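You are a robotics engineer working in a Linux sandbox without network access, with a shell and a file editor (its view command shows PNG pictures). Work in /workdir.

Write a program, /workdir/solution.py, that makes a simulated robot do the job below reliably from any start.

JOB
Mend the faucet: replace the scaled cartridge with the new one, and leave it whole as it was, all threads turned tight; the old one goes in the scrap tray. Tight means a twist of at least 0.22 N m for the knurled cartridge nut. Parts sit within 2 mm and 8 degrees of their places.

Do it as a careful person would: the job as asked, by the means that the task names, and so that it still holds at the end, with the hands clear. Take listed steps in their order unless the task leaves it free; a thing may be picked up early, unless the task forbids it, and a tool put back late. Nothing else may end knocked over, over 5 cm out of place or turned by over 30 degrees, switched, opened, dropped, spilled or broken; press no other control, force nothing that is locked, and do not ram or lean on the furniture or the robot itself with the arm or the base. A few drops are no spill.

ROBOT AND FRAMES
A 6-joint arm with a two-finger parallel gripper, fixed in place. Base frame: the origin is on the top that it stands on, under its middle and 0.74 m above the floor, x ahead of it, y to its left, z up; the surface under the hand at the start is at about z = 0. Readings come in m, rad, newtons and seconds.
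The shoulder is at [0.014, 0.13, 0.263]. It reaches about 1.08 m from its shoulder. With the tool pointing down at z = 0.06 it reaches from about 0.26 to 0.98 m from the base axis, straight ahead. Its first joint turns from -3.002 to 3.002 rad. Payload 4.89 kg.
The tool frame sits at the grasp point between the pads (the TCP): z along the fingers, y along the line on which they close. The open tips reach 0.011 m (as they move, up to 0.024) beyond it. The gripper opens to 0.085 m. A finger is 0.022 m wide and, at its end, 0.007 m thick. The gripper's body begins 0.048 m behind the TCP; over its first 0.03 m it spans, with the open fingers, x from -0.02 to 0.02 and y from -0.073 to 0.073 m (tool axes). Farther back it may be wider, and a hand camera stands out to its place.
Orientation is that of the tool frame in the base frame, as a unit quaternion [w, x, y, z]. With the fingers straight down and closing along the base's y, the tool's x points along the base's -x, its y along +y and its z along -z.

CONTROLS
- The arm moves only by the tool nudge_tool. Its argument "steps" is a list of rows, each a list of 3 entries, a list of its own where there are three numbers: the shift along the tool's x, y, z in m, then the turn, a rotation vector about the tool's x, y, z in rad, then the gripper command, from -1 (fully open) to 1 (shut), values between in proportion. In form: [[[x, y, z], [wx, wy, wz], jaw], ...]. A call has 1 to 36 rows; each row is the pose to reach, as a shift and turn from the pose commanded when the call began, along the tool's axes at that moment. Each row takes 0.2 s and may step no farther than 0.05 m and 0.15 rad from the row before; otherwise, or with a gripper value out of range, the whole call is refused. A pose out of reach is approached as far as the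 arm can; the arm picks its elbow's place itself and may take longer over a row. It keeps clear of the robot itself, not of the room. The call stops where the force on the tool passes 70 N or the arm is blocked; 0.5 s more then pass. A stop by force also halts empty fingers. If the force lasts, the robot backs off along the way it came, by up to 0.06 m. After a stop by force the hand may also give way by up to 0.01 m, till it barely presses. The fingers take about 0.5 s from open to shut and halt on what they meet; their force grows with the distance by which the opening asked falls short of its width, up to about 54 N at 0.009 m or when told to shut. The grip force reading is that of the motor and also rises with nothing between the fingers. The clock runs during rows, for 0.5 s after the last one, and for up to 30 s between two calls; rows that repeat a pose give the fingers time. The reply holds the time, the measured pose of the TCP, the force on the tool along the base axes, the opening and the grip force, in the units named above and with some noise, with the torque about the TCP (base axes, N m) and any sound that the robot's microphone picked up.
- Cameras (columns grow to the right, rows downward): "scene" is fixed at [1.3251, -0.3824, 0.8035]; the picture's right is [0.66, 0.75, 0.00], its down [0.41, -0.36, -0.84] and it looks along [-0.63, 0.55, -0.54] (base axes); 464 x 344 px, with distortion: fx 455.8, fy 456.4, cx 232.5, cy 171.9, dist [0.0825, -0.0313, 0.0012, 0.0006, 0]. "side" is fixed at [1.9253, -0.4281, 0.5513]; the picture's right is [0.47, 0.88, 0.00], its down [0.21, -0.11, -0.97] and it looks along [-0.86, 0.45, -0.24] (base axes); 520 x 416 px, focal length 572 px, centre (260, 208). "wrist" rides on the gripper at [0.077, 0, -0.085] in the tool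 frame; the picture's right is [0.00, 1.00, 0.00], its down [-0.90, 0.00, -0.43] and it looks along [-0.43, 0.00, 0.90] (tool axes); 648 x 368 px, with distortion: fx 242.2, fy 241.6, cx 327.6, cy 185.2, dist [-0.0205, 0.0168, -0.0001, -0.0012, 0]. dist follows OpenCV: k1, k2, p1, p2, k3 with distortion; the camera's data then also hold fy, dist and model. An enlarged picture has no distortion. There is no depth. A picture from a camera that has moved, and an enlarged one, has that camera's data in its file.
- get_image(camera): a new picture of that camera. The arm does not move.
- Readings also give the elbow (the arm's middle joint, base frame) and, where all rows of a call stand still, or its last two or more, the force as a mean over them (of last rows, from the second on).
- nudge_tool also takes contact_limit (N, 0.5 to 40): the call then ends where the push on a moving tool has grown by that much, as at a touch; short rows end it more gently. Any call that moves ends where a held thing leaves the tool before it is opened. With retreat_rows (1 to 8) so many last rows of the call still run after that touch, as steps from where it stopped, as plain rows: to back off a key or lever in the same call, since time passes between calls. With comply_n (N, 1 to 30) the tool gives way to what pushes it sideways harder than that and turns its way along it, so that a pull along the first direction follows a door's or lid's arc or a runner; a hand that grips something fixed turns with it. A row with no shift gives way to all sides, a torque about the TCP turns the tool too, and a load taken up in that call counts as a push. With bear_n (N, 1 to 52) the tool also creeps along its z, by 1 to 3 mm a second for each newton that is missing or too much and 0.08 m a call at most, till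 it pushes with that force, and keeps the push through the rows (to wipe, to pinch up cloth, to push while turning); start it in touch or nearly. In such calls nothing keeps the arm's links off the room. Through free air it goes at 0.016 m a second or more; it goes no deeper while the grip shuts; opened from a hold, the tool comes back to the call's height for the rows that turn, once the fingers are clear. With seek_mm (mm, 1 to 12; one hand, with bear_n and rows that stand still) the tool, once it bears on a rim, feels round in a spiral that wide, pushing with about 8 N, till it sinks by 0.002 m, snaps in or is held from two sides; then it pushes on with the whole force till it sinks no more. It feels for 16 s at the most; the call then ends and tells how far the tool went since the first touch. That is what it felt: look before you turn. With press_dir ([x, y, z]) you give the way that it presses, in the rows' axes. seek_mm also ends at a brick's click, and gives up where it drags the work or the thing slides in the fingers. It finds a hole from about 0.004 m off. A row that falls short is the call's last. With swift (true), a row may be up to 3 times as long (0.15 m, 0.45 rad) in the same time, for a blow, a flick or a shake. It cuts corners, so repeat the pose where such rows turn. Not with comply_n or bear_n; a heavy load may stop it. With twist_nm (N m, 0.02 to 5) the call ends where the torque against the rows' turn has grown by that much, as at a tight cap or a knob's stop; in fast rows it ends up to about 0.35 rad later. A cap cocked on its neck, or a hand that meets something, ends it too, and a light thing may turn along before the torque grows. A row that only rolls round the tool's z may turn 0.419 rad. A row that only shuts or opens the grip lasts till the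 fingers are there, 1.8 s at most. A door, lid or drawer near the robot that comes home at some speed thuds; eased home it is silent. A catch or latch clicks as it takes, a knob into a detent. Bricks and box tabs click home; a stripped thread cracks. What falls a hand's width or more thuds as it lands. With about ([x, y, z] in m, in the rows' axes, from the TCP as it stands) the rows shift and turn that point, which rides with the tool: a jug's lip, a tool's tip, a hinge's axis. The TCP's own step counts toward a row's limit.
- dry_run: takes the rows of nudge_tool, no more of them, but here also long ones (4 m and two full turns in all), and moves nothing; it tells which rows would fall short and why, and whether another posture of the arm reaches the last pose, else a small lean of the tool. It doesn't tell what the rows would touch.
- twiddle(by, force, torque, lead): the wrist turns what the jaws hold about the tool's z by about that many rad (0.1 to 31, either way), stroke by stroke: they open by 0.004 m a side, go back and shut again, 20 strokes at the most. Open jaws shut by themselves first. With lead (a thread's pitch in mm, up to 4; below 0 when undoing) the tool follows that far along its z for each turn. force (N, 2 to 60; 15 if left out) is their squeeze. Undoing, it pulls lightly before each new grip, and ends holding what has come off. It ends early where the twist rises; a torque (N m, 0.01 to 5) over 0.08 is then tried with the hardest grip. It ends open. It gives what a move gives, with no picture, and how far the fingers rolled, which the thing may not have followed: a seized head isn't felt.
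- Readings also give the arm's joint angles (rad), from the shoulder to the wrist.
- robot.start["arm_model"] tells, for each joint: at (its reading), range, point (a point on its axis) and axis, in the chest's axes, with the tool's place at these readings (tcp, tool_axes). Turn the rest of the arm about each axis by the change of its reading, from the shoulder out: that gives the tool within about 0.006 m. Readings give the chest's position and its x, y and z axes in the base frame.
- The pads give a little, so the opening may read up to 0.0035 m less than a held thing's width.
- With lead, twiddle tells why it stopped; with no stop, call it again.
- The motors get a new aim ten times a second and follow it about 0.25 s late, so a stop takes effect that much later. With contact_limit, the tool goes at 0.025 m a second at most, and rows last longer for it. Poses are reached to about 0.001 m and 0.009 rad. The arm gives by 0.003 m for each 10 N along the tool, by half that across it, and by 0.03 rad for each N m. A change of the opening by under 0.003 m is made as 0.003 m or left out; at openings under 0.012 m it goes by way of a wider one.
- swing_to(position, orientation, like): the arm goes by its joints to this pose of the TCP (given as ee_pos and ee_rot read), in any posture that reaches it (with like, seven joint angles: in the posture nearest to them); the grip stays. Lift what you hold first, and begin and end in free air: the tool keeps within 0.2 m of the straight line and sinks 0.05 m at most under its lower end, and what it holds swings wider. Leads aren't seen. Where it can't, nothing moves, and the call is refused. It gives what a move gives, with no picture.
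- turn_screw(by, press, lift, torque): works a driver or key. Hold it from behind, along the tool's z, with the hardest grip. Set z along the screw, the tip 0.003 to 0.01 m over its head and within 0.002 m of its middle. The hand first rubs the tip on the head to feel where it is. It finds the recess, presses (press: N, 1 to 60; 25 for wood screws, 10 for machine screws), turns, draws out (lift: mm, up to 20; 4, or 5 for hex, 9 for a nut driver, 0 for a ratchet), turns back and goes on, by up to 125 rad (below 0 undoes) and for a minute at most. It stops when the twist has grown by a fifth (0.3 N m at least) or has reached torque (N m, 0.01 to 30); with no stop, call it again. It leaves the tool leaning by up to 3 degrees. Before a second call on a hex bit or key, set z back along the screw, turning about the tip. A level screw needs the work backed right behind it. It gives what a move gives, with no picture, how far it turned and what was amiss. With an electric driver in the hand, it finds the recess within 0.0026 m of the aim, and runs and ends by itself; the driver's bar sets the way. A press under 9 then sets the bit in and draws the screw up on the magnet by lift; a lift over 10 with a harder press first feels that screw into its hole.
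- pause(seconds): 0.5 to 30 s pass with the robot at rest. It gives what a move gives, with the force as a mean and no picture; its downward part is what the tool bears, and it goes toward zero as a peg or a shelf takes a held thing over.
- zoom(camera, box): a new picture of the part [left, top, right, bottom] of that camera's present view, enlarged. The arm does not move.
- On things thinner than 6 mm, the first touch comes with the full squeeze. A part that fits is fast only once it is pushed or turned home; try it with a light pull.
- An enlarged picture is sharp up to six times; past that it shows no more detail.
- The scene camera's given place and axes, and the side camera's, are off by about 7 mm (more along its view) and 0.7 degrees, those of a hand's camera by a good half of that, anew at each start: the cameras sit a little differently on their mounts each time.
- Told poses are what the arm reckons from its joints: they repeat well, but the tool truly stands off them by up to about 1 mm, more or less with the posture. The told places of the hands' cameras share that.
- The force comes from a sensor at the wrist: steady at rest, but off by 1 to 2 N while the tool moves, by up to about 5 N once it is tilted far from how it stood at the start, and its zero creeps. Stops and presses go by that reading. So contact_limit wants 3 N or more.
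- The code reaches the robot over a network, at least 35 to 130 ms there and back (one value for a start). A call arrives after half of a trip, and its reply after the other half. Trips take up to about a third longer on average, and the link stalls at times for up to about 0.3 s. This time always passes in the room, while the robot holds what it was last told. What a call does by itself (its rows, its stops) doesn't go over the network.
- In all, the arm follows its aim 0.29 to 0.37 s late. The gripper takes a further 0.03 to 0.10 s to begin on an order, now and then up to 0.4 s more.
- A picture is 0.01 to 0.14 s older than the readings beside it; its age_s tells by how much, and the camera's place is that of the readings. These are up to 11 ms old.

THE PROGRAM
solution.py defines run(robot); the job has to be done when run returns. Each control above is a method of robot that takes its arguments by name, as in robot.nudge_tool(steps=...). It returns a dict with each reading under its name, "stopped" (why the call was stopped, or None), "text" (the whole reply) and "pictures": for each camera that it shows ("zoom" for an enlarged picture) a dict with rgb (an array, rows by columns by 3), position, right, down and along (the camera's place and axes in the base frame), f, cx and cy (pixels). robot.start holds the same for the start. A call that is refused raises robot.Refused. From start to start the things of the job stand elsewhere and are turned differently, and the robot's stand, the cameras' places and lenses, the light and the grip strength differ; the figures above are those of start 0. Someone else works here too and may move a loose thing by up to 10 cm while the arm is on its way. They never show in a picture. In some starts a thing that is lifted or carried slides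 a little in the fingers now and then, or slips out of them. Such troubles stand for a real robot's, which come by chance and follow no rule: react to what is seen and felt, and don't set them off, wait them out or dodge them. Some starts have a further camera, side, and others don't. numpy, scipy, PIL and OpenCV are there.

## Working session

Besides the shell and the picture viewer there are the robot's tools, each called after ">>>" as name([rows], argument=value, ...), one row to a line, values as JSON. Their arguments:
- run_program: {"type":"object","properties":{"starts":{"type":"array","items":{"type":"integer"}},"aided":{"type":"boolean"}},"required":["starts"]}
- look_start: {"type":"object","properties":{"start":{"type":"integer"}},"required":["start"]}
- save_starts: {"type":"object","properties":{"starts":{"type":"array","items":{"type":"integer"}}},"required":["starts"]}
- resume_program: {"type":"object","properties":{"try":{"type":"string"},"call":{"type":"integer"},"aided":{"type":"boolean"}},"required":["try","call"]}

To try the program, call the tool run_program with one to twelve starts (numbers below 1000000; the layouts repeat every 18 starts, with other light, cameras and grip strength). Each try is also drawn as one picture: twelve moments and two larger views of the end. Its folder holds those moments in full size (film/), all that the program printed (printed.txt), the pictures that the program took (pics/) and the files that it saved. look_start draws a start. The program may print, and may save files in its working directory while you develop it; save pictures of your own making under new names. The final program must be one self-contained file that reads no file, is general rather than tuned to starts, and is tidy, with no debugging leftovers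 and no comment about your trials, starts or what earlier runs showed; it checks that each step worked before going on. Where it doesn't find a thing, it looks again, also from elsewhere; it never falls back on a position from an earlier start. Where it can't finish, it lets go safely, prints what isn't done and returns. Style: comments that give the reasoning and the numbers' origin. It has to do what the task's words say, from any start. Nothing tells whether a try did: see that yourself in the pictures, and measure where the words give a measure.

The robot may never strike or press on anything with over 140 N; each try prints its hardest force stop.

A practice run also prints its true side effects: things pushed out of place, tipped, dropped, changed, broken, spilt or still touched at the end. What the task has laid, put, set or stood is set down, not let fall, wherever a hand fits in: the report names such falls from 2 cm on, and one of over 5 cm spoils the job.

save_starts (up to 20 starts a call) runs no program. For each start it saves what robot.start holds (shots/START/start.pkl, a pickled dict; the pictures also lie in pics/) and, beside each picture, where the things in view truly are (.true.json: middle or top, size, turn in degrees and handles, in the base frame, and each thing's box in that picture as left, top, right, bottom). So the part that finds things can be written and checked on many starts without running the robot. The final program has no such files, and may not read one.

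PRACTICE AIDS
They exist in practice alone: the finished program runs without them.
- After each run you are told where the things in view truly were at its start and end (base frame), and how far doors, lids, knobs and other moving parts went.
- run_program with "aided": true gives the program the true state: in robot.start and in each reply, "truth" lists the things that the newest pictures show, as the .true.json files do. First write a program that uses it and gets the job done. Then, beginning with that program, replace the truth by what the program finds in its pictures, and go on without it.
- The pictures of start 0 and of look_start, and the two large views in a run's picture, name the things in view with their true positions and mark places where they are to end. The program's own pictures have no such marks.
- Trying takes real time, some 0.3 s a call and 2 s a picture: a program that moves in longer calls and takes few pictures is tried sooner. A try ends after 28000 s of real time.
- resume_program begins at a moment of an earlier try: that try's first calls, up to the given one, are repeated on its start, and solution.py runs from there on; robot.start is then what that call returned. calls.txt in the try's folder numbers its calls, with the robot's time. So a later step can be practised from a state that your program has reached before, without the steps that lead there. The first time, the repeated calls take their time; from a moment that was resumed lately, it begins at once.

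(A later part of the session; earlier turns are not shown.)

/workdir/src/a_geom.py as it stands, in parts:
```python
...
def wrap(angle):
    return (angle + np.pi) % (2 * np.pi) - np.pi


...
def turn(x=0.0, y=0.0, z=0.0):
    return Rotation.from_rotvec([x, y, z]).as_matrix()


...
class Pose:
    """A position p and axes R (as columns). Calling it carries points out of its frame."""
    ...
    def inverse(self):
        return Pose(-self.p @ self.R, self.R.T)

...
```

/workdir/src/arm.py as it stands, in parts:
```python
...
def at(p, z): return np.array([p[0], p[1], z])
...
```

```bash
cd /workdir; cat src/c_view.py src/d_find.py
```

```text
# ---------------------------------------------------------------- pictures

def finger_reach(gap):
    """How far the tips stand beyond the TCP: they swing on an arc from 11 mm (open) to 24 mm (shut)."""
    return np.interp(gap, np.array([0, 25, 45, 60, 85]) * MM, np.array([24.5, 23.5, 21.5, 18.5, 11]) * MM)


def fingers(gap):
    """The pads, links and knuckles as boxes in the tool frame."""
    tip, inner = finger_reach(gap) / MM, gap / 2 / MM - 0.5
    blocks = [(11.5, inner, inner + 8, tip - 22, tip), (11.5, inner, inner + 15, tip - 45, tip - 20),
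              (20, inner + 5, inner + 34, tip - 70, tip - 40), (20, 0, 73, -75, -48)]
    return Shape(boxes=[((-x, min(side * y0, side * y1), z0), (x, max(side * y0, side * y1), z1))
                        for x, y0, y1, z0, z1 in blocks for side in (1, -1)])


class View:
    """An undistorted picture and its camera.

    For the wrist camera, `seat` is its told pose in the tool frame and `mount` the correction to that.
    `blockers` are (shape, pose) of things that stand before whatever is looked for.
    """

    def __init__(self, picture, seat=Pose(), mount=Pose()):
        u, _, vt = np.linalg.svd(np.column_stack([picture["right"], picture["down"], picture["along"]]))
        self.seat, self.tool = seat, Pose(picture["position"], u @ vt) * seat.inverse()
        self.remount(mount)
        self.K = np.array([[picture["f"], 0, picture["cx"]], [0, picture.get("fy", picture["f"]), picture["cy"]],
                           [0, 0, 1]], float)
        self.rgb = np.asarray(picture["rgb"], np.float32)
        valid = np.ones(self.rgb.shape[:2], np.float32)
        if picture.get("dist") is not None:
            self.rgb, valid = (cv2.undistort(a, self.K, np.array(picture["dist"], float)) for a in (self.rgb, valid))
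        self.valid = cv2.erode(np.float32(valid > 0.99), np.ones((5, 5)), borderValue=0)
        # An edge counts as half present at a slope of 3 % of the usual brightness per pixel.
        self.faint = 0.03 * max(40.0, float(np.median(self.rgb)))
        self.smooth = cv2.GaussianBlur(self.rgb, (0, 0), 0.7)
        self.blockers, self.fields = [], {}

    def remount(self, mount):
        self.camera = self.tool * mount * self.seat

    def mask(self, shape, pose):
        """Leaves out the pixels that the shape's boxes cover."""
        for low, high in shape.boxes:
            corners = self.project(pose(list(itertools.product(*zip(low - MM, high + MM)))))
            cv2.fillConvexPoly(self.valid, cv2.convexHull(np.round(corners).astype(np.int32)), 0)

    def rays(self, points):
        return (np.asarray(points, float) - self.camera.p) @ self.camera.R @ self.K.T

    def project(self, points):
        rays = self.rays(points)
        return rays[..., :2] / np.maximum(rays[..., 2:], 0.01)

    def pixel_size(self, point):
        return np.linalg.norm(point - self.camera.p) / self.K[0, 0]

    def sample(self, image, uv):
        uv = np.asarray(uv, np.float32)
        if uv.size == 0:
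            return np.zeros(uv.shape[:-1] + image.shape[2:], np.float32)
        flat = uv.reshape(-1, uv.shape[-2], 2)
        values = cv2.remap(image, flat[..., 0], flat[..., 1], cv2.INTER_LINEAR)
        return values.reshape(uv.shape[:-1] + image.shape[2:])

    def sees(self, points):
        return self.sample(self.valid, self.project(points)) > 0.99

    def trace(self, shape, pose):
        """The shape's visible edge points in its own frame, their pixels and the edges' normals there."""
        edges = shape.outline(pose.inverse()(self.camera.p))
        for blocker, place in self.blockers:
            inward = place.inverse()
            edges = edges[~blocker.hides(inward(pose(edges[:, :3])), inward(self.camera.p))]
        uv = self.project(pose(edges[:, :3]))
        along = self.project(pose(edges[:, :3] + 0.1 * MM * edges[:, 3:])) - uv
        return edges[:, :3], uv, along[:, ::-1] * [1, -1] / (np.linalg.norm(along, axis=1, keepdims=True) + 1e-9)

    def field(self, blur):
        """Per pixel a complex number: its size (0 to 1) is the edge's presence, its angle twice the normal's.

        Doubling the angle drops the sign of the contrast, which on chrome depends on what is mirrored.
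        """
        blur = round(max(1.0, blur) * 2) / 2
        if blur not in self.fields:
            dy, dx = np.gradient(cv2.GaussianBlur(self.rgb, (0, 0), 1.0), axis=(0, 1))
            edge = ((dx + 1j * dy) ** 2).sum(2) / ((dx * dx + dy * dy).sum(2) + self.faint ** 2) * self.valid
            if blur > 1:
                edge = cv2.GaussianBlur(edge.real, (0, 0), blur - 0.5) + 1j * cv2.GaussianBlur(edge.imag, (0, 0), blur - 0.5)
            self.fields[blur] = edge.astype(np.complex64)
        return self.fields[blur]

    def scores(self, shape, pose, shifts=np.zeros((1, 3)), slack=0.0):
        """How well (up to 1) the picture's edges follow the shape at `pose`, for each shift of it."""
        points, _, normal = self.trace(shape, pose)
        field = self.field(slack / self.pixel_size(pose.p))
        start = self.rays(pose(points)).astype(np.float32)
        moved = (shifts @ self.camera.R @ self.K.T).astype(np.float32)
        depth = np.maximum(start[:, 2] + moved[:, 2:], 0.01)
        u, v = (np.clip((start[:, k] + moved[:, k:k + 1]) / depth + 0.5, 0, field.shape[1 - k] - 1).astype(np.int32)
                for k in (0, 1))
        agreement = field[v, u] @ ((normal[:, 0] - 1j * normal[:, 1]) ** 2).astype(np.complex64)
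        # Points off the picture don't count against a pose until they are over a third of the outline.
        return agreement.real / np.maximum(self.valid[v, u].sum(1), max(0.67 * len(points), 25))

    def snap(self, uv, normal, reach):
        """The best edge within `reach` pixels across each point: its offset and a weight from 0 to 1."""
        steps = 0.5 * np.arange(-np.ceil(2 * reach) - 3, np.ceil(2 * reach) + 4)
        across = uv[:, None] + steps[:, None] * normal[:, None]
        along = (normal[:, ::-1] * [1, -1])[:, None]
        profile = np.mean([self.sample(self.smooth, across + k * along) for k in (-1.5, 0, 1.5)], 0)
        slope = np.linalg.norm(profile[:, 2:] - profile[:, :-2], axis=2)
        left, middle, right = slope[:, :-2], slope[:, 1:-1], slope[:, 2:]
        clear = self.sample(self.valid, across[:, 2:-2]) > 0.99
        worth = middle ** 2 / (middle ** 2 + (2 * self.faint) ** 2) * ((middle > left) & (middle >= right) & clear)
        worth *= np.exp(-(steps[2:-2] / reach) ** 2)
        best = np.arange(len(uv)), worth.argmax(1)
        between = 0.25 * (right - left)[best] / np.maximum((2 * middle - left - right)[best], 1e-6)
        return steps[2:-2][best[1]] + np.clip(between, -0.25, 0.25), worth[best]


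def fit(arrange, doubt, reaches, sightings=None):
    """The parameters x for which the (view, shape, pose) triples of arrange(x) lie on the pictures' edges.

    `doubt` is how far from zero each parameter may plausibly be. Each round looks for edges within one of
    `reaches`; the first may start from `sightings`, the poses at which each shape was found on its own.
    """
    doubt = np.asarray(doubt, float)
    x = np.zeros(len(doubt))
    for reach in reaches:
        marks = []
        for k, (view, shape, pose) in enumerate(arrange(x * doubt)):
            points, uv, normal = view.trace(shape, sightings[k] if sightings else pose)
            offset, weight = view.snap(uv, normal, max(1.5, reach / view.pixel_size(pose.p)))
            marks.append((points, uv + offset[:, None] * normal, normal, np.sqrt(weight)))
        spread, sightings = 20.0 if sightings else max(0.7, reach / MM), None

        def misfit(x):
            # The arctangent keeps a wrong edge from pulling harder than one that is `spread` pixels off.
            rows = [weight * spread * np.arctan(((view.project(pose(points)) - goal) * normal).sum(1) / spread)
                    for (view, _, pose), (points, goal, normal, weight) in zip(arrange(x * doubt), marks)]
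            return np.concatenate(rows + [x])

        x = least_squares(misfit, x, max_nfev=20).x
    return x * doubt


def best_pose(views, shape, poses, shifts, slack):
    """The best of all poses and shifts, and its score."""
    table = np.array([np.mean([view.scores(shape, pose, shifts, slack) for view in views], 0) for pose in poses])
    which, shift = np.unravel_index(table.argmax(), table.shape)
    return poses[which] + shifts[shift], table[which, shift]


def polish(views, shape, pose, doubt, reaches=(0.6 * MM, 0.4 * MM, 0.4 * MM)):
    """The pose fitted to the edges, and its score in the view that agrees least. Zeros in `doubt` stay fixed."""
    pose = pose.changed(fit(lambda x: [(view, shape, pose.changed(x)) for view in views], doubt, reaches))
    return pose, min(view.scores(shape, pose)[0] for view in views)


def spun(pose, angles):
    return [pose * Pose(R=turn(z=angle)) for angle in angles]


def swung(pose, R, height):
    """The pose turned by R (outer axes) about the point at `height` on its own axis."""
    pivot = pose([0, 0, height])
    return Pose(pivot + R @ (pose.p - pivot), R @ pose.R)


ON_FLOOR = (3 * MM, 3 * MM, 0, 0, 0, 5 * DEG)
ANYHOW = (3 * MM, 3 * MM, 3 * MM, 8 * DEG, 8 * DEG, 8 * DEG)


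def find_standing(views, shape, pose, reach, turns=(0.0,)):
    """A thing that stands level within `reach` of `pose`: first on a coarse grid, then on a fine one."""
    pose, _ = best_pose(views, shape, spun(pose, turns), grid(1.2 * MM, reach, reach, 0), 0.8 * MM)
    pose, _ = best_pose(views, shape, [pose], grid(0.3 * MM, 1.5 * MM, 1.5 * MM, 0), 0)
    return polish(views, shape, pose, ON_FLOOR)


def find_in_hand(view, part, shape, grip):
    """The part's pose in the tool frame, starting from `grip`.

    Flat pads leave it free to slide along the tool's x and z and to pitch about y, and little else.
    """
    tool = view.tool
    pose = tool * grip
    for slide, pitch, steps, slack in ((12 * MM, 15 * DEG, 5, 0.8 * MM), (2 * MM, 3 * DEG, 2, 0)):
        ticks = np.arange(-steps, steps + 1) / steps
        poses = [swung(pose, turn(*(a * pitch * tool.R[:, 1])), 0.7 * part.height) + b * slide * tool.R[:, 2]
                 for a in ticks for b in ticks]
        shifts = grid(slide / 16, slide, slide / 6, 0) @ tool.R.T
        pose, _ = best_pose([view], shape, poses, shifts, slack)
    held = tool.inverse() * pose
    change = fit(lambda x: [(view, shape, tool * held.changed(x))],
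                 (2 * MM, 1 * MM, 2 * MM, 0.3 * DEG, 3 * DEG, 3 * DEG), (0.8 * MM, 0.5 * MM, 0.4 * MM))
    held = held.changed(change)
    return held, view.scores(shape, tool * held)[0]


def find_anyhow(views, part, starts, reach):
    """A part in any attitude near one of the poses `starts`: its pose, and its score."""
    pose, _ = best_pose(views, part.rough, starts, grid(1.2 * MM, reach, reach, 0), 1 * MM)
    for angle, step in ((12 * DEG, 3 * MM), (10 * DEG, 3 * MM), (5 * DEG, 1.5 * MM), (2 * DEG, 0.7 * MM)):
        poses = [swung(pose, turn(*(pose.R @ (a, b, 0))), part.height / 2) + dz * UP
                 for a, b in grid(angle, angle, angle) for dz in (-step, 0, step)]
        pose, _ = best_pose(views, part.rough, poses, grid(step / 3, step, step, 0), step / 3)
    if part.keyed:
        pose, _ = polish(views, part.rough, pose, ANYHOW)
        pose, _ = best_pose(views, part.shape, spun(pose, np.arange(0, 360, 4) * DEG), grid(0.4 * MM, MM, MM, 0), 0)
    return polish(views, part.shape, pose, ANYHOW)


def ways_to_rest(part):
    """Its poses on a floor, in groups that look unlike each other: upright, upside down, and lying each way."""
    lying = [part.resting(np.pi / 2, azimuth * DEG) for azimuth in range(0, 360, 15)]
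    return [[part.resting(0)], [part.resting(np.pi)], lying[:12], lying[12:]]


def has_hue(view, part, points):
    """The share of the points' pixels that show the part's colour."""
    if part.hue is None:
        return 1.0
    more, less, ratio = part.hue
    logs = np.log(view.sample(view.smooth, view.project(points)) + 8)
    return np.mean(logs[:, more] - logs[:, less] > ratio)


def looks_like(view, part, pose):
    return has_hue(view, part, pose(grid(2 * MM, part.radius / 2, part.radius / 2, part.waist / 2)
                                    + part.waist * UP)) > 0.3


def propose(view, part, centre, floor):
    """Likely places of the part in a wide view, as (score, pose), best first. floor(point) is the height there."""
    tile, found = 60 * MM, []
    shifts, probes = grid(1.5 * MM, tile / 2, tile / 2, 0), grid(3 * MM, tile * 0.7, tile * 0.7, 0)
    for point in at(centre, 0) + grid(tile, 0.3, 0.3, 0):
        point[2] = floor(point)
        if view.sees(point + probes).mean() > 0.3 and has_hue(view, part, point + probes) > 0.005:
            poses = [pose + point for group in ways_to_rest(part) for pose in group]
            pose, score = best_pose([view], part.rough, poses, shifts, 1.2 * MM)
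            if looks_like(view, part, pose):
                found.append((score, pose))
    return distinct(found, 25 * MM)


def distinct(found, spacing):
    """The (score, pose) pairs, best first, without those that lie near a better one."""
    kept = []
    for score, pose in sorted(found, key=lambda item: -item[0]):
        if all(apart(pose.p, other.p) > spacing for _, other in kept):
            kept.append((score, pose))
    return kept


def top_view(view, centre, reach, z, step):
    """The picture laid onto the level plane at z: log colours, where they are valid, and the cells' places."""
    count = 2 * round(reach / step) + 1
    cells = (grid(step, reach, reach, 0) + at(centre, z)).reshape(count, count, 3).transpose(1, 0, 2)
    return np.log(view.sample(view.rgb, view.project(cells)) + 8), view.sees(cells), cells


def find_rectangles(view, centre, reach, z, step, size, colour, contrast):
    """Level rectangles of this size whose sides have the most contrast, as (score, pose), best first.

    `colour` weighs the log channels so that the sum is lower inside; `contrast` is a step that counts in full.
    """
    logs, seen, cells = top_view(view, centre, reach, z, step)
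    feature = cv2.GaussianBlur(logs @ np.float32(colour), (0, 0), 0.8)
    n, half = len(feature), [round(side / 2 / step) for side in size]
    found = []
    for degrees in range(0, 180, 3):
        warp = cv2.getRotationMatrix2D(((n - 1) / 2, (n - 1) / 2), degrees, 1)
        image, inside = (cv2.warpAffine(np.float32(a), warp, (n, n)) for a in (feature, seen))
        score = 0
        for axis, length, width in ((1, half[0], half[1]), (0, half[1], half[0])):
            rise = np.clip((np.roll(image, -2, axis) - np.roll(image, 2, axis)) / contrast, -1, 1)
            rise *= np.minimum(np.roll(inside, -3, axis), np.roll(inside, 3, axis)) > 0.99
            side = cv2.blur(rise, (1, 2 * width + 1) if axis else (2 * width + 1, 1), borderType=cv2.BORDER_CONSTANT)
            score = score + (np.roll(side, -length, axis) - np.roll(side, length, axis)) / 4
        row, column = np.unravel_index(score.argmax(), score.shape)
        offset = cv2.invertAffineTransform(warp) @ [column, row, 1] * step
        found.append((score[row, column], Pose(cells[0, 0] + at(offset, 0), turn(z=degrees * DEG))))
    return distinct(found, min(size) / 2)


def find_boards(view, centre, reach):
    """The board is less yellow than the wooden top round it."""
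    return find_rectangles(view, centre, reach, BOARD_TOP, 5 * MM, BOARD_SIZE, (1, 0, -1), 0.12)


def find_plate(view, centre):
    """The faucet's slate plate is much darker than the board, and no redder: that tells it from the tray."""
    score, pose = find_rectangles(view, centre, 0.3, PLATE_TOP, 2 * MM, PLATE_SIZE, (1.5, -0.5, 0), 0.5)[0]
    return score, pose + (BOARD_TOP - PLATE_TOP) * UP


def find_tray(view, centre):
    return find_rectangles(view, centre, 0.35, TRAY_RIM, 2 * MM, TRAY_SIZE, (-1, 1, 0), 0.6)[0]


def find_leaflet(views, board):
    """Upright cylinders (x, y, top, radius) that cover the leaflet, which leans back beside a long side.

    Whatever is paper-white there is taken for its foot. From the foot it rises 1.6 in 1, up to 0.27 m.
    """
    posts = []
    along, out = np.meshgrid(np.arange(-0.33, 0.335, 0.005), np.arange(0.15, 0.31, 0.005), indexing="ij")
    for side in (1, -1):
        paper = np.zeros(along.shape, bool)
        for view in views:
            cells = board(np.stack([along, side * out, np.full_like(out, -BOARD_TOP)], -1))
            usual = np.median(view.sample(view.smooth, view.project(board(grid(0.02, 0.2, 0.1, 0)))), 0)
            logs = np.log((view.sample(view.smooth, view.project(cells)) + 8) / (usual + 8))
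            paper |= view.sees(cells) & (logs[..., 2] > 0.05) & (logs[..., 2] - logs[..., 0] > 0.06)
        paper = cv2.morphologyEx(np.uint8(paper), cv2.MORPH_OPEN, np.ones((3, 2)))
        for column in range(2, len(paper) - 2, 5):
            white = paper[column - 2:column + 3].any(0)
            if white.any():
                foot = out[0, white.argmax()]
                posts += [(*board([along[column, 0], side * (foot + back), 0])[:2], min(1.6 * back, 0.27), 0.015)
                          for back in np.arange(0.012, 0.19, 0.025)]
    return posts


def fit_mount(views, mount, faucet, shapes, sightings=None):
    """Fits the camera's seat on the hand and the faucet's pose together to views from several sides.

    The plate and the lever stand at different, known heights, which tells a tilt of the camera from a shift.
    """
    def arrange(x):
        for view in views:
            view.remount(mount.changed(x[:6]))
        return [(view, shape, faucet.changed(x[6:])) for view in views for shape in shapes]

    change = fit(arrange, (6 * MM,) * 3 + (0.5 * DEG,) * 3 + ON_FLOOR, np.array([1, 1, 0.6, 0.4]) * MM, sightings)
    arrange(change)
    return mount.changed(change[:6]), faucet.changed(change[6:])


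def calibrate(views, mount, faucet):
    """The camera's seat, the whole faucet's pose, and the score of the view that agrees least with them."""
    lever, whole = LEVER.shape.raised(LEVER.seat), faucet_shape([SLEEVE, LEVER])
    # The plate looks the same after half a turn; the lever's handle and dots don't.
    faucet = max(spun(faucet, (0, np.pi)),
                 key=lambda pose: sum(find_standing([view], lever, pose, 12 * MM)[1] for view in views))
    for reach in (14 * MM, 4 * MM):
        sightings = [find_standing([view], shape, faucet, reach, np.array([-2, 0, 2]) * DEG)[0]
                     for view in views for shape in (PLATE, lever)]
        mount, faucet = fit_mount(views, mount, faucet, (PLATE, lever), sightings)
    mount, faucet = fit_mount(views, mount, faucet, (whole,))
    return mount, faucet, min(view.scores(whole, faucet)[0] for view in views)
```

```bash
cd /workdir; cat src/arm.py src/e5.py; cat tools/lib.py
```

```text
import numpy as np, cv2, pickle
from scipy.spatial.transform import Rotation as Rot
np.set_printoptions(precision=4,suppress=True,linewidth=200)
UP = np.array([0., 0., 1.])
WRIST_RANGE = 2.9
def unit(a): return np.array([np.cos(a), np.sin(a), 0.])
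def wrap(a): return (a + np.pi) % (2 * np.pi) - np.pi
def at(p, z): return np.array([p[0], p[1], z])
def turn(v): return Rot.from_rotvec(v).as_matrix()
def rotvec(R): return Rot.from_matrix(R).as_rotvec()
def down(a): return np.column_stack([unit(a), np.cross(-UP, unit(a)), -UP])
def heading(v): return np.arctan2(v[1], v[0])
class Arm:
    def __init__(self, robot):
        self.robot = robot
        self.read(robot.start)
        self.aim, self.aim_R = self.pos.copy(), self.R.copy()
        self.opening = self.gap if robot.start['grip_force'] < 5 else 0.
        m = robot.start['arm_model']
        self.pivot = np.array(m['point'][0]) + robot.start['chest position']
        self.offset = np.dot(np.array(m['tcp']) - m['point'][0], m['axis'][1])
    def read(self, r):
        w, x, y, z = r['ee_rot']
        self.pos, self.R = np.array(r['ee_pos']), Rot.from_quat([x, y, z, w]).as_matrix()
        self.force, self.torque = np.array(r['ft_force']), np.array(r['ft_torque'])
        self.gap, self.joints, self.stopped, self.text = r['finger_gap'], r['joint angles'], r['stopped'], r['text']
        self.r = r
    def log(s,tag):
        r=s.r
        f=lambda v,k=1,n=1:' '.join(f'{x*k:.{n}f}' for x in v)
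        ex=[l[:170] for l in r['text'].split('\n') if not l.startswith(('time_s','ee_','ft_','finger_gap','grip_force','joint angles','elbow','chest','joints allow','mean force'))]
        ex=[('TOUCH' if 'changed by as much' in l else l) for l in ex]
        print(f"  {tag} t={r['time_s']} p={f(s.pos,1000)} d={f(s.pos-s.aim,1000)} az={np.degrees(s.az):.1f} q7={s.joints[-1]:.2f} F={f(r['ft_force'])} T={f(r['ft_torque'],1,2)} gap={r['finger_gap']}",*ex)
    @property
    def az(self): return heading(self.aim_R[:, 0])
    def shoulder(self, p):
        d = np.asarray(p)[:2] - self.pivot[:2]
        return heading(d) - np.arcsin(min(1., self.offset / np.hypot(*d)))
    def wrist(self, p, az): return wrap(self.shoulder(p) - az + np.pi)
    def rows(self, poses, loaded=False, **options):
        for i in range(0, len(poses), 36):
            part = poses[i:i + 36]
            p0, R0 = self.aim, self.aim_R
            jaw = float(np.clip(1 - 2 * self.opening / 0.085, -1, 1))
            self.read(self.robot.nudge_tool(steps=[[(R0.T @ (p - p0)).tolist(), rotvec(R0.T @ R).tolist(), jaw] for p, R in part], **options))
            self.aim, self.aim_R = part[-1]
            if self.stopped:
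                way = self.aim - p0
                if 'line' in self.stopped and way @ way > 1e-8:
                    self.aim = p0 + way * ((self.pos - p0) @ way) / (way @ way)
                else:
                    self.aim, self.aim_R = self.pos.copy(), self.R.copy()
                self.log('stop'); return False
            if not loaded:
                self.aim = self.aim + 0.3 * (self.pos - self.aim)
                self.aim_R = turn(0.3 * rotvec(self.R @ self.aim_R.T)) @ self.aim_R
            self.log('rows')
        return True
    def line(self, p0, R0, p1, R1, step=0.045):
        w = rotvec(R0.T @ R1)
        n = int(max(1, np.ceil(np.linalg.norm(p1 - p0) / step), np.ceil(np.linalg.norm(w) / 0.14)))
        return [(p0 + (p1 - p0) * k / n, R0 @ turn(w * k / n)) for k in range(1, n + 1)]
    def move(self, p, R=None, step=0.045, **options):
        return self.rows(self.line(self.aim, self.aim_R, np.array(p, float), self.aim_R if R is None else R, step), **options)
    def shift(self, dz, **options): return self.move(self.aim + dz * UP, loaded=True, **options)
    def roll(self, by, step=0.4, **options):
        n = int(np.ceil(abs(by) / step))
        return self.rows([(self.aim, self.aim_R @ turn([0, 0, by * k / n])) for k in range(1, n + 1)], loaded=True, **options)
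    def grip(self, opening):
        self.opening = opening
        self.rows([(self.aim, self.aim_R)], loaded=True)
    def travel(self, p, az, over):
        p = np.array(p, float); a0 = self.az
        over = max(over, p[2])
        poses = [(self.aim, self.aim_R)]
        if self.aim[2] < over - 0.002: poses += self.line(*poses[-1], at(self.aim, over), down(a0))
        start = poses[-1][0]; end = at(p, over)
        spin = (self.joints[-1] + self.shoulder(p) - self.shoulder(self.aim)) - self.wrist(p, az)
        n = int(max(1, np.ceil(np.linalg.norm(end - start) / 0.045)))
        part = np.clip(spin, -0.135 * n, 0.135 * n)
        poses += [(start + (end - start) * k / n, down(a0 + part * k / n)) for k in range(1, n + 1)]
        n = int(np.ceil(abs(spin - part) / 0.4))
        poses += [(end, down(a0 + part + (spin - part) * k / n)) for k in range(1, n + 1)]
        poses += self.line(*poses[-1], p, down(az))
        return self.rows(poses[1:])
# discs: x, y, lowest point above TCP, radius
def hand_discs(w):
    d = [(0, s * (w / 2 + 0.006), -0.024, 0.013) for s in (-1, 1)] + [(0, s * (w / 2 + 0.016), 0.005, 0.018) for s in (-1, 1)]
    d += [(0, s * 0.053, 0.035, 0.022) for s in (-1, 1)]
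    return np.array(d + [(0, 0, 0.048, 0.04), (0.085, 0, 0.065, 0.028), (0.055, 0, 0.085, 0.02), (-0.045, 0, 0.09, 0.03)])
def clearance(discs, spots, az, z, posts):
    R = down(az)[:2, :2]
    c = np.asarray(spots)[..., None, :2] + discs[:, :2] @ R.T
    d = np.linalg.norm(c[..., None, :] - posts[:, :2], axis=-1) - discs[:, 3, None] - posts[:, 3]
    rise = (z + discs[:, 2, None]) - posts[:, 2]
    return np.maximum(d, rise).min((-1, -2))
def run(robot):
    a=Arm(robot); T={}; rec=[]
    def tr(r):
        t=r.get('truth') or []
        now={x['name']:x for x in (t['things'] if isinstance(t,dict) else t)}
        for n,x in now.items():
            if n in T and 'centre' in x and n in ('new cartridge','scrap tray','mixer faucet body') and np.linalg.norm(np.subtract(x['centre'],T[n]['centre']))>.0015: print('MOVED',n,T[n]['centre'],x['centre'],x['yaw'],x['tilt'])
        T.update(now); return now
    tr(robot.start)
    def snap(tag,P=None,size=None,name=None):
        if P is None: r=robot.get_image(camera='wrist'); pic=r['pictures']['wrist']
        else:
            pos=a.pos+a.R@[0.077,0,-0.085]; ax=a.R@np.array([[0,1,0],[-.902,0,-.431],[-.431,0,.902]]).T
            v=ax.T@(np.array(P)-pos); u=327.6+242*v[0]/v[2]; w=185.2+242*v[1]/v[2]; h=max(31,242*size/v[2]/2)
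            r=robot.zoom(camera='wrist',box=[int(max(0,u-h*1.75)),int(max(0,w-h)),int(min(648,u+h*1.75)),int(min(368,w+h))]); pic=r['pictures']['zoom']
        now=tr(r)
        rec.append(dict(tag=tag,pic=pic,pos=a.pos,R=a.R,gap=a.gap,truth=now,rkeys={k:r[k] for k in ('ee_pos','ee_rot') if k in r}))
        pickle.dump(rec[-1],open(f'rec{len(rec):03d}.pkl','wb'))
        if name:
            x=now.get(name); print('SNAP',tag,name,x and ((a.R.T@(np.array(x['centre'])-a.pos)*1000).round(1),x['yaw'],x['tilt']))
    v=View(robot.start['pictures']['scene']); c=np.array([.3,0]); im,ok,P=v.top(c,1.0,.012,.005); L=np.log(im+8)
    sc,bp,ba=find_rect(L[...,0]-L[...,2],ok,.005,(.48,.28),2,.12); bp=at(bp+c,0)
    az=ba+np.pi/2
    az=min((az,az+np.pi),key=lambda z:abs(a.wrist(bp,z)))
    a.travel(at(bp-.04*unit(az),.36),az,.36); snap('over')
    a.travel(at(bp+.04*unit(az),.36),az+np.pi,.36); snap('over')
    def fa():
        t=T['mixer faucet body']; y=np.radians(t['yaw']); 
        for n in ('knurled cartridge nut','faucet sleeve'):
            if n in T and np.linalg.norm(np.array(T[n]['centre'])-at(np.array(t['centre'])+.0325*unit(y+np.pi/2),.105))<.003: return at(T[n]['centre'],0),y
        return at(np.array(t['centre'])+.0325*unit(y+np.pi/2),0),y
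    c,yaw=fa(); sp=yaw-np.pi/2
    okaz=lambda p,z:abs(a.wrist(p,z))<2.95
    base=a.shoulder(c)+np.pi
    for q,z,off in ((-2.4,.30,0),(-.8,.20,0),(.8,.30,0),(2.4,.20,0),(1.6,.22,.07),(-1.6,.22,.07)):
        A=base-q; a.travel(at(c-off*unit(A),z),A,z); snap('cal',at(c,.14),.09)
    c,yaw=fa(); sp=yaw-np.pi/2
    parked={}
    def posts():
        c,yaw=fa(); sp=yaw-np.pi/2
        L=[(*c[:2],.15,.026),(*c[:2],.026,.075)]+[(*(c+k*unit(sp))[:2],.09,.02) for k in (.04,.07,.1)]
        L+=[(*T['new cartridge']['centre'][:2],.07,.02),(*T['mixer scrap']['top'][:2],.034,.064),(*T['mixer scrap']['top'][:2],.075,.02),(0,0,.14,.2)]
        for n,(p,z) in parked.items():
            L+=[(*p[:2],.045,.025)]
            if n=='lever': L+=[(*(p+k*unit(z))[:2],.04,.012) for k in (.035,.055,.07)]
        for s in (-1,1):
            for k in np.arange(-.26,.27,.04):
                for o in (.02,.06,.1): L.append((*(bp+k*unit(ba)+s*(.14+o+.02)*unit(ba+np.pi/2))[:2],o*1.6+.02,.02))
        return np.array(L)
    def spot(w,z,extra=(),keep=None):
        g=np.array([bp+i*unit(ba)+j*unit(ba+np.pi/2) for i in np.arange(-.2,.201,.01) for j in np.arange(-.1,.101,.01)])
        g=g[np.hypot(g[:,0],g[:,1])>.33]
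        D=np.array(list(hand_discs(w))+[(0,0,-.03,.03)]+list(extra)); P=posts(); best=(-9,)
        for A in np.arange(0,6.28,np.pi/6)+a.az:
            s=np.minimum(clearance(D,g,A,z,P),.035)-.05*np.linalg.norm(g-fa()[0],axis=1)-.001*abs(wrap(A-a.az))-np.array([not okaz(p,A) for p in g])
            if s.max()>best[0]: best=(s.max(),g[s.argmax()],A)
        print('SPOT',best); return best[1:]
    def setdown(p,A,z,w,name):
        a.travel(at(p,z+.02),A,.19); snap('low '+name,a.pos-.005*UP,.09,name)
        a.move(at(p,z-.008),step=.005,contact_limit=3); a.grip(w); a.move(at(p,z+.055)); snap('parked '+name,at(p,z-.005),.08,name)
    def held(name,tag='held'): snap(tag+' '+name,a.pos-.015*UP+.012*unit(a.az),.10,name)
    LV,SL,NU,OC,NC='mixer faucet lever','faucet sleeve','knurled cartridge nut','scaled cartridge','new cartridge'
    gz=sp if okaz(c,sp) else sp+np.pi; flip=1 if gz==sp else -1
    a.opening=.06; a.travel(at(c,.2),gz,.2); snap('on '+LV,at(c,.14),.07,LV); c,_=fa()
    a.move(at(c,.149)); a.grip(0); a.shift(.012,step=.003); a.travel(at(c-.03*unit(gz),.19),gz,.19); held(LV)
    pL,aL=spot(.06,.037,[(flip*k,0,-.012,.012) for k in (.035,.055,.07)]); setdown(pL,aL,.037,.06,LV); parked['lever']=(pL,aL+(flip<0)*np.pi)
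    a.travel(at(c,.17),gz,.19); snap('on '+SL,at(c,.12),.07,SL); c,_=fa()
    a.move(at(c,.115)); a.grip(0); a.shift(.012,step=.003); a.travel(at(c-.03*unit(gz),.18),gz,.18); held(SL)
    pS,aS=spot(.06,.039); setdown(pS,aS,.039,.06,SL); parked['sleeve']=(pS,0)
    a.opening=.052; a.travel(at(c,.17),base-2.9,.19); snap('on '+NU,at(c,.115),.07,NU); c,_=fa()
    a.move(at(c,.118))
    for i in range(6):
        a.grip(0); a.shift(.001); a.roll(-2.9-a.joints[-1])
        if i>=3:
            a.shift(.0025)
            if a.force[2]>-3: break
            a.shift(-.0025)
        a.grip(.05); a.roll(2.9-a.joints[-1])
    a.travel(at(c-.03*unit(a.az),.18),a.az,.18); held(NU)
    pN,aN=spot(.055,.036); setdown(pN,aN,.036,.055,NU); parked['nut']=(pN,0)
    c,yaw=fa(); gz=min((yaw+k*np.pi/2 for k in range(4)),key=lambda z:abs(a.wrist(c,z)-a.joints[-1])+9*(not okaz(c,z)))
    a.opening=.04; a.travel(at(c,.175),gz,.19); snap('on '+OC,at(c,.12),.06,OC)
    c=at(np.array(T[OC]['centre'])-.0015*unit(yaw),0)
    a.move(at(c,.145)); a.grip(0); a.travel(at(c-.03*unit(gz),.195),gz,.195); held(OC)
    def bestaz(p,z,w,opts): return max((x for x in opts if okaz(p,x)),key=lambda x:min(.03,clearance(hand_discs(w),p,x,z,np.array([q for q in posts() if np.hypot(q[0]-p[0],q[1]-p[1])>.01])))-.001*abs(wrap(x-a.az)))
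    p=at(T['mixer scrap']['top'],0); A=bestaz(p,.083,.04,a.az+np.arange(12)*np.pi/6)
    a.travel(at(p-.06*unit(A),.2),A,.2); snap('tray'); p=at(T['mixer scrap']['top'],0)
    setdown(p,A,.083,.04,OC)
    def nc():
        t=T[NC]; ky=np.radians(t['yaw']); return at(np.array(t['centre'])-0.0015*unit(ky),0),ky
    p,ky=nc(); A=bestaz(p,.079,.04,ky+np.arange(4)*np.pi/2)
    a.opening=.06
    a.travel(at(p-.077*unit(A),.12),A,.19) if clearance(hand_discs(.06),p-.077*unit(A),A,.12,posts())>.01 else a.travel(at(p-.077*unit(A),.19),A,.19)
    snap('top '+NC,at(p,.05),.07,NC); p,ky=nc()
    if T[NC]['tilt']>10: return
    A=bestaz(p,.079,.04,[x for x in ky+np.arange(4)*np.pi/2 if okaz(c,x-ky+yaw)])
    a.travel(at(p,.115),A,a.pos[2]); snap('on '+NC,at(p,.05),.07,NC); p,ky2=nc(); A+=wrap(ky2-ky); ky=ky2
    a.opening=.03; a.move(at(p,.079),down(A)); a.grip(0); a.move(at(p,.1)); held(NC,'lifted')
    A=A-ky+yaw; a.travel(at(c-.03*unit(A),.19),A,.19); held(NC)
    def put(name,z0,z1,lim,off=0):
        x=T[name]; d=at(np.array(x['centre'])-off-a.pos,0); c,_=fa()
        a.move(at(c-d,a.pos[2])); a.move(at(c-d,z0)); a.move(at(c-d,z1),step=.004,contact_limit=lim)
    put(NC,.175,.14,5,.0015*unit(yaw)); snap('put',at(c,.12),.07,NC)
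    if a.pos[2]>.148: a.move(at(a.aim,.14),step=.004,contact_limit=15)
    a.grip(.04); a.move(at(c,.175)); snap('seated '+NC,at(c,.12),.06,NC)
    def fetch(name,p,A,z,w,off=0):
        a.opening=w; a.travel(at(p,z+.055),A,.19); snap('fetch '+name,at(p,z-.005),.08,name)
        x=T[name]; p=at(x['centre'],0)
        if name==LV: A=np.radians(x['yaw'])-flip*np.pi/2; p=p-.0285*flip*unit(A)
        a.move(at(p,z),down(A)); a.grip(0); a.move(at(p,z+.02)); held(name,'lifted')
    fetch(NU,pN,aN,.036,.055); A=base+2.9; a.travel(at(c-.03*unit(A),.18),A,.19); held(NU)
    put(NU,.145,.11,4); snap('put',at(c,.115),.07,NU)
    for i in range(6):
        if i: a.grip(.05); a.roll(-2.9-a.joints[-1]); a.grip(0)
        a.shift(-.002 if i==0 else -.0014)
        if not a.roll(2.9-a.joints[-1],step=.4 if i<3 else .12,twist_nm=.25): break
    for i in range(12):
        a.roll(.04,step=.02)
        if a.torque[2]>.42: break
    a.grip(.06); a.move(at(c,.17)); snap('seated '+NU,at(c,.115),.07,NU)
    fetch(SL,pS,aS,.039,.06); A=aS if okaz(c,aS) else aS+.5; a.travel(at(c-.03*unit(A),.18),A,.19); held(SL)
    put(SL,.15,.105,8)
    if 'snap' not in a.text: a.shift(-.012,step=.003,contact_limit=25)
    a.grip(.06); a.move(at(c,.17)); snap('seated '+SL,at(c,.12),.07,SL)
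    fetch(LV,pL,aL,.037,.06); c,yaw=fa(); A=yaw-flip*np.pi/2; a.travel(at(c-.035*unit(A+np.pi/2)-.02*unit(A),.195),A,.195); held(LV)
    put(LV,.168,.14,10,.0285*flip*unit(A))
    if 'snap' not in a.text: a.move(at(a.aim,.135),step=.003,contact_limit=25)
    if 'snap' not in a.text: a.move(at(a.aim,.13),step=.003,contact_limit=40)
    a.grip(.06); a.move(at(c,.2)); snap('seated '+LV,at(c,.14),.07,LV)
import sys,time; sys.path.insert(0,'/workdir/tools')
from recs import *
for f in('a_geom','b_parts','c_view','d_find'): exec(compile(open(f'/workdir/src/{f}.py').read(),f,'exec'))
np.set_printoptions(precision=2,suppress=True,linewidth=200)
CAM=np.array([.077,0,-.085])
def mount(x): R=turn(*x[3:6]); return Pose(CAM+x[:3]-R@CAM,R)
def truepose(t):
    n=t['name']; a=np.radians(t['yaw']-90); c=np.array(t['centre'])
    if 'body' in n: return Pose(at(c-.0325*unit(a),.012),turn(z=a))
    off={'mixer faucet lever':.0285*unit(a)}.get(n,.0015*unit(a+np.pi/2) if n.endswith('cartridge') else 0*c)
    return Pose(c-off-UP*t['size'][2]/2,turn(z=a))
PARTS={'mixer faucet lever':LEVER,'faucet sleeve':SLEEVE,'knurled cartridge nut':NUT,'scaled cartridge':OLD,'new cartridge':NEW}
def draw(v,items,k=1):
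    im=cv2.resize(v.rgb*(.55+.45*v.valid[...,None]),None,fx=k,fy=k,interpolation=cv2.INTER_CUBIC).clip(0,255).astype(np.uint8)
    for s,p in items:
        for u in v.trace(s,p)[1]:
            if np.abs(u).max()<3000: cv2.circle(im,tuple(np.round(((u+.5)*k-.5)*8).astype(int)),8,(0,255,0),-1,cv2.LINE_AA,3)
    return im
def crop(im,v,p,size,k=1):
    u=v.project(p)*k; h=int(size/v.pixel_size(p)/2*k); return cv2.getRectSubPix(im,(2*h,2*h),tuple(map(float,u)))
def mk(r,m=Pose()):
    v=View(r['pic'],Pose(r['pos'],r['R']).inverse()*View(r['pic']).camera,m)
    if 'dist' in r['pic']: v.mask(fingers(r['gap']),v.tool)
    else: v.blockers.append((fingers(r['gap']),v.tool))
    return v
XD=pickle.load(open('/workdir/tools/dimfit.pkl','rb'))[1]
```

```bash
cd /workdir; ls tools runs | head -80; cat tools/recs.py; cat tools/t6.py | head -60; python -c "
import pickle
s=pickle.load(open('shots/0/start.pkl','rb'))
for k,v in s.items():
    if k=='pictures':
        for n,p in v.items(): print(n,{a:(b if a!='rgb' else b.shape) for a,b in p.items()})
    else: print(k,str(v)[:1500])
"
```

```text
runs:
002_start1
003_start17
004_start1
005_start1
006_start1
007_start1
008_start17
008_start35
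008_start53
009_start1
010_start1
011_start1
013_start0
014_start10
014_start12
014_start14
014_start15
014_start2
014_start3
014_start4
014_start5
014_start6
014_start7
014_start8
014_start9
015_start0

tools:
cal0.pkl
cal0.py
dimfit.pkl
dimfit.py
dims.py
lib.py
mont.py
mounts.pkl
recs.py
rect.py
sum.py
t0.py
t1.py
t2.py
t3.py
t4.py
t5.py
t6.py
import pickle,glob,numpy as np,cv2,sys
def recs(run):
    return [dict(pickle.load(open(f,'rb')),file=f) for f in sorted(glob.glob(run+'/rec*.pkl'))]
RUNS=['runs/013_start0']+[f'runs/014_start{k}' for k in (2,3,4,5,6,7,8,9,10,12,14,15)]
def sheet(ims,ncols,w,out,labels=None):
    T=[]
    for i,im in enumerate(ims):
        im=np.ascontiguousarray(np.clip(im,0,255).astype(np.uint8)); h=int(round(w*ims[0].shape[0]/ims[0].shape[1]))
        s=min(w/im.shape[1],h/im.shape[0]); im=cv2.resize(im,None,fx=s,fy=s,interpolation=cv2.INTER_AREA if s<1 else cv2.INTER_CUBIC)
        t=np.zeros((h,w,3),np.uint8); t[:im.shape[0],:im.shape[1]]=im[:h,:w]
        if labels: cv2.putText(t,str(labels[i]),(3,13),cv2.FONT_HERSHEY_SIMPLEX,.45,(255,255,0),1)
        T.append(t)
    while len(T)%ncols: T.append(T[0]*0)
    cv2.imwrite(out,np.vstack([np.hstack(T[i:i+ncols]) for i in range(0,len(T),ncols)])[...,::-1])
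if __name__=='__main__':
    tag,k=sys.argv[1],int(sys.argv[2])
    ims=[];L=[]
    for run in RUNS[:12] if len(sys.argv)<4 else [RUNS[int(i)] for i in sys.argv[3].split(',')]:
        r=[x for x in recs(run) if x['tag']==tag]
        if len(r)>k: ims.append(r[k]['pic']['rgb']);L.append(run[5:])
    print([i.shape for i in ims][:2]); sheet(ims,3,500,'view/a.png',L)
from lib import *
M=pickle.load(open('tools/mounts.pkl','rb')); ims=[]
for run in RUNS:
    m=Pose(*M[run][:2]); R=recs(run); T={}
    for r in R[:8]: T.update(r['truth'])
    b=T['beige work board']; B=Pose(at(b['centre'],.012),turn(z=b['yaw']*DEG)); V=[mk(r,m) for r in R[:2]]
    P=np.array(find_leaflet(V,B)); t0=time.time()
    floor=lambda p:.012 if (np.abs(B.inverse()(p)[:2])<[.24,.14]).all() else 0
    c=propose(V[0],NEW,B.p,floor); t1=time.time()-t0
    s=' '.join(f"{sc:.2f}/{apart(NEW.middle(p),T['new cartridge']['centre'])*1e3:.0f}/{p.tilt/DEG:.0f}" for sc,p in c)
    c=propose(V[0],SLEEVE,B.p,floor); t2=time.time()-t0-t1
    r=[r for r in R if r['tag']=='top new cartridge'][0]; v=mk(r,m); q=truepose(r['truth']['new cartridge'])
    k=[find_standing([v],NEW.shape,spun(q,[a*np.pi/2])[0],.002)[1] for a in range(4)]
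    p,sc=find_anyhow([v],NEW,[NEW.resting(0)+at(q.p,.012)+[.004,.002,0]],.008)
    print(run[5:],s,f'{t1:.1f}s | false sleeves',np.round([x[0] for x in c[:3]],2),f'{t2:.1f}s | key',np.round(k,2),'any',round(sc,2),(p.p-q.p)*1e3,round(p.tilt/DEG,1),round(wrap(p.azimuth-q.azimuth)/DEG,1))
    v=max(V,key=lambda v:v.sees(np.c_[P[:,:2],0*P[:,0]]).mean()); im=v.rgb.astype(np.uint8).copy()
    for x in P[P[:,2]<.02]: cv2.circle(im,tuple(v.project(at(x,0)).astype(int)),4,(255,0,0),-1)
    ims.append(im)
sheet(ims[:12],4,400,'view/a.png')
stopped None
text time_s: 0.0
ee_pos: [0.422, 0.2714, 0.3535]
ee_rot: [0.001, 0.0, 1.0, 0.0]
ft_force: [-0.1, 0.1, 0.0]
ft_torque: [0.0, -0.01, 0.01]
finger_gap: 0.0851
grip_force: 0.0
joint angles: [0.344, -0.117, 0.0, 1.92, 1.803, 1.571, 0.344]
elbow: [0.0109, -0.01, 0.6848]
chest position: [0.0001, -0.0001, 0.2631]
chest axes: [[1.0, 0.0, 0.0], [0.0, 1.0, 0.0], [0.0, 0.0, 1.0]]
time_s 0.0
ee_pos [0.422, 0.2714, 0.3535]
ee_rot [0.001, 0.0, 1.0, 0.0]
ft_force [-0.1, 0.1, 0.0]
ft_torque [0.0, -0.01, 0.01]
finger_gap 0.0851
grip_force 0.0
joint angles [0.344, -0.117, 0.0, 1.92, 1.803, 1.571, 0.344]
elbow [0.0109, -0.01, 0.6848]
chest position [0.0001, -0.0001, 0.2631]
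chest axes [[1.0, 0.0, 0.0], [0.0, 1.0, 0.0], [0.0, 0.0, 1.0]]
scene {'position': array([ 1.3251, -0.3824,  0.8035]), 'right': array([0.6588, 0.7523, 0.    ]), 'down': array([ 0.409 , -0.3581, -0.8393]), 'along': array([-0.6315,  0.5529, -0.5436]), 'f': 455.8, 'cx': 232.5, 'cy': 171.9, 'fy': 456.4, 'dist': array([ 0.0825, -0.0313,  0.0012,  0.0006,  0.    ]), 'model': 'radial', 'age_s': 0.033, 'rgb': (344, 464, 3)}
wrist {'position': array([0.3451, 0.2718, 0.4375]), 'right': array([ 0.0011,  1.    , -0.001 ]), 'down': array([ 9.021e-01, -5.000e-04,  4.315e-01]), 'along': array([ 0.4315, -0.0013, -0.9021]), 'f': 242.2, 'cx': 327.6, 'cy': 185.2, 'fy': 241.6, 'dist': array([-0.0205,  0.0168, -0.0001, -0.0012,  0.    ]), 'model': 'radial', 'age_s': 0.03, 'rgb': (368, 648, 3)}
side {'position': array([ 1.9253, -0.4281,  0.5513]), 'right': array([0.4668, 0.8844, 0.    ]), 'down': array([ 0.2144, -0.1132, -0.9702]), 'along': array([-0.858 ,  0.4529, -0.2424]), 'f': 571.5, 'cx': 260.0, 'cy': 208.0, 'age_s': 0.054, 'rgb': (416, 520, 3)}
arm_model {'at': [0.34296, -0.11781, 0.0, 1.91934, 1.80275, 1.57115, 0.34348], 'range': [[-2.96706, 2.96706], [-1.65806, 1.95477], [0.0, 0.0], [0.03491, 2.86234], [-1.15192, 4.76475], [-2.96706, 2.96706], [-3.05433, 3.05433]], 'point': [[0.06, 0.0, 0.0], [0.0136, 0.13, 0.0], [0.0136, 0.13, 0.0], [0.0106, -0.0102, 0.4221], [0.37, 0.1181, 0.3324], [0.3273, 0.2377, 0.3324], [0.4216, 0.2714, 0.2325]], 'axis': [[0.0, 0.0, 1.0], [-0.3363, 0.9418, 0.0], [0.0, 0.0, 0.0], [-0.3363, 0.9418, 0.0], [0.3363, -0.9418, 0.0], [-0.9418, -0.3363, -0.0012], [0.0012, 0.0001, -1.0]], 'slides': [False, False, False, False, False, False, False], 'tcp': [0.4218, 0.2714, 0.0905], 'tool_axes': [[-1.0, 0.0005, -0.0012], [0.0005, 1.0, 0.0001], [0.0012, 0.0001, -1.0]]}
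```

View /workdir/start0/pics/000_scene.png

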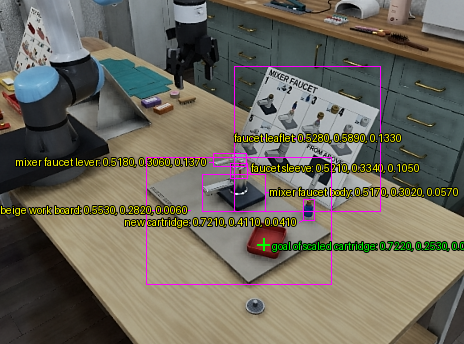

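```bash
cd /workdir; cat > tools/t7.py <<'E'
from lib import *
import json
for s in range(18):
    T={}
    for f in glob.glob(f'shots/{s}/pics/*.true.json'):
        j=json.load(open(f)); 
        for t in (j['things'] if isinstance(j,dict) else j): T[t['name']]=t
    b=T['beige work board']; B=Pose(at(b['centre'],0),turn(z=b['yaw']*DEG)).inverse()
    o=f"{s} B({b['centre'][0]:.2f},{b['centre'][1]:.2f},{b['yaw']:.0f})"
    for n,k in (('mixer faucet body','F'),('new cartridge','N'),('scrap tray','T'),('mixer scrap','T'),('faucet leaflet','L')):
        if n in T:
            t=T[n]; c=t.get('centre',t.get('top')); q=B(c); o+=f" {k}({q[0]:.2f},{q[1]:.2f},{wrap((t.get('yaw',0)-b['yaw'])*DEG)/DEG:.0f}|r{np.hypot(*c[:2]):.2f})"
    print(o,[n for n in T if not any(w in n for w in('faucet','cartridge','scrap','board'))])
E
python tools/t7.py; cat runs/014_start2/calls.txt | head -30; ls runs/014_start2
```

```text
0 B(0.55,0.28,-3) F(-0.04,0.02,-3|r0.60) N(0.16,0.14,90|r0.83) T(0.17,-0.02,-57|r0.77) L(-0.04,0.31,2|r0.79) []
1 B(0.46,0.28,0) F(0.00,-0.07,-9|r0.51) N(0.18,0.06,-143|r0.73) T(-0.02,0.09,-61|r0.58) T(-0.02,0.09,-61|r0.58) ['mesh strainer']
2 B(0.46,0.12,-16) F(-0.08,-0.02,41|r0.40) N(0.14,0.10,120|r0.64) T(0.17,-0.02,131|r0.62) T(0.17,-0.02,131|r0.62) ['mesh strainer']
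3 B(0.44,0.28,-2) F(-0.05,0.01,-53|r0.49) N(0.21,0.05,170|r0.72) T(0.17,-0.06,0|r0.64) T(0.17,-0.06,0|r0.64) []
4 B(0.45,0.19,-13) F(-0.04,-0.02,4|r0.45) N(0.18,0.04,94|r0.66) T(0.12,-0.04,17|r0.57) T(0.12,-0.04,17|r0.57) L(-0.03,0.33,19|r0.72) []
1 2.5 s nudge_tool
2 2.6 s get_image
3 5.5 s nudge_tool
4 5.6 s get_image
5 9.2 s nudge_tool
6 9.3 s zoom
7 11.4 s nudge_tool
8 11.5 s zoom
9 14.1 s nudge_tool
10 14.2 s zoom
11 16.4 s nudge_tool
12 16.4 s zoom
13 18.4 s nudge_tool
14 18.5 s zoom
15 21.7 s nudge_tool
16 21.8 s zoom
17 23.4 s nudge_tool
18 23.6 s zoom
19 24.7 s nudge_tool
20 26.5 s nudge_tool
21 28.3 s nudge_tool
22 29.6 s nudge_tool
23 29.7 s zoom
24 34.5 s nudge_tool
25 34.6 s zoom
26 36.5 s nudge_tool
27 37.6 s nudge_tool
28 38.8 s nudge_tool
29 38.9 s zoom
30 43.4 s nudge_tool
calls.txt
film
film.png
pics
printed.txt
rec001.pkl
rec002.pkl
rec003.pkl
rec004.pkl
rec005.pkl
rec006.pkl
rec007.pkl
rec008.pkl
rec009.pkl
rec010.pkl
rec011.pkl
rec012.pkl
rec013.pkl
rec014.pkl
rec015.pkl
rec016.pkl
rec017.pkl
rec018.pkl
rec019.pkl
rec020.pkl
rec021.pkl
rec022.pkl
rec023.pkl
rec024.pkl
rec025.pkl
rec026.pkl
rec027.pkl
rec028.pkl
rec029.pkl
rec030.pkl
rec031.pkl
rec032.pkl
rec033.pkl
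rec034.pkl
solution.pyTraceback (most recent call last):
  File "/workdir/tools/t7.py", line 8, in <module>
    b=T['beige work board']; B=Pose(at(b['centre'],0),turn(z=b['yaw']*DEG)).inverse()
      ~^^^^^^^^^^^^^^^^^^^^
KeyError: 'beige work board'
```

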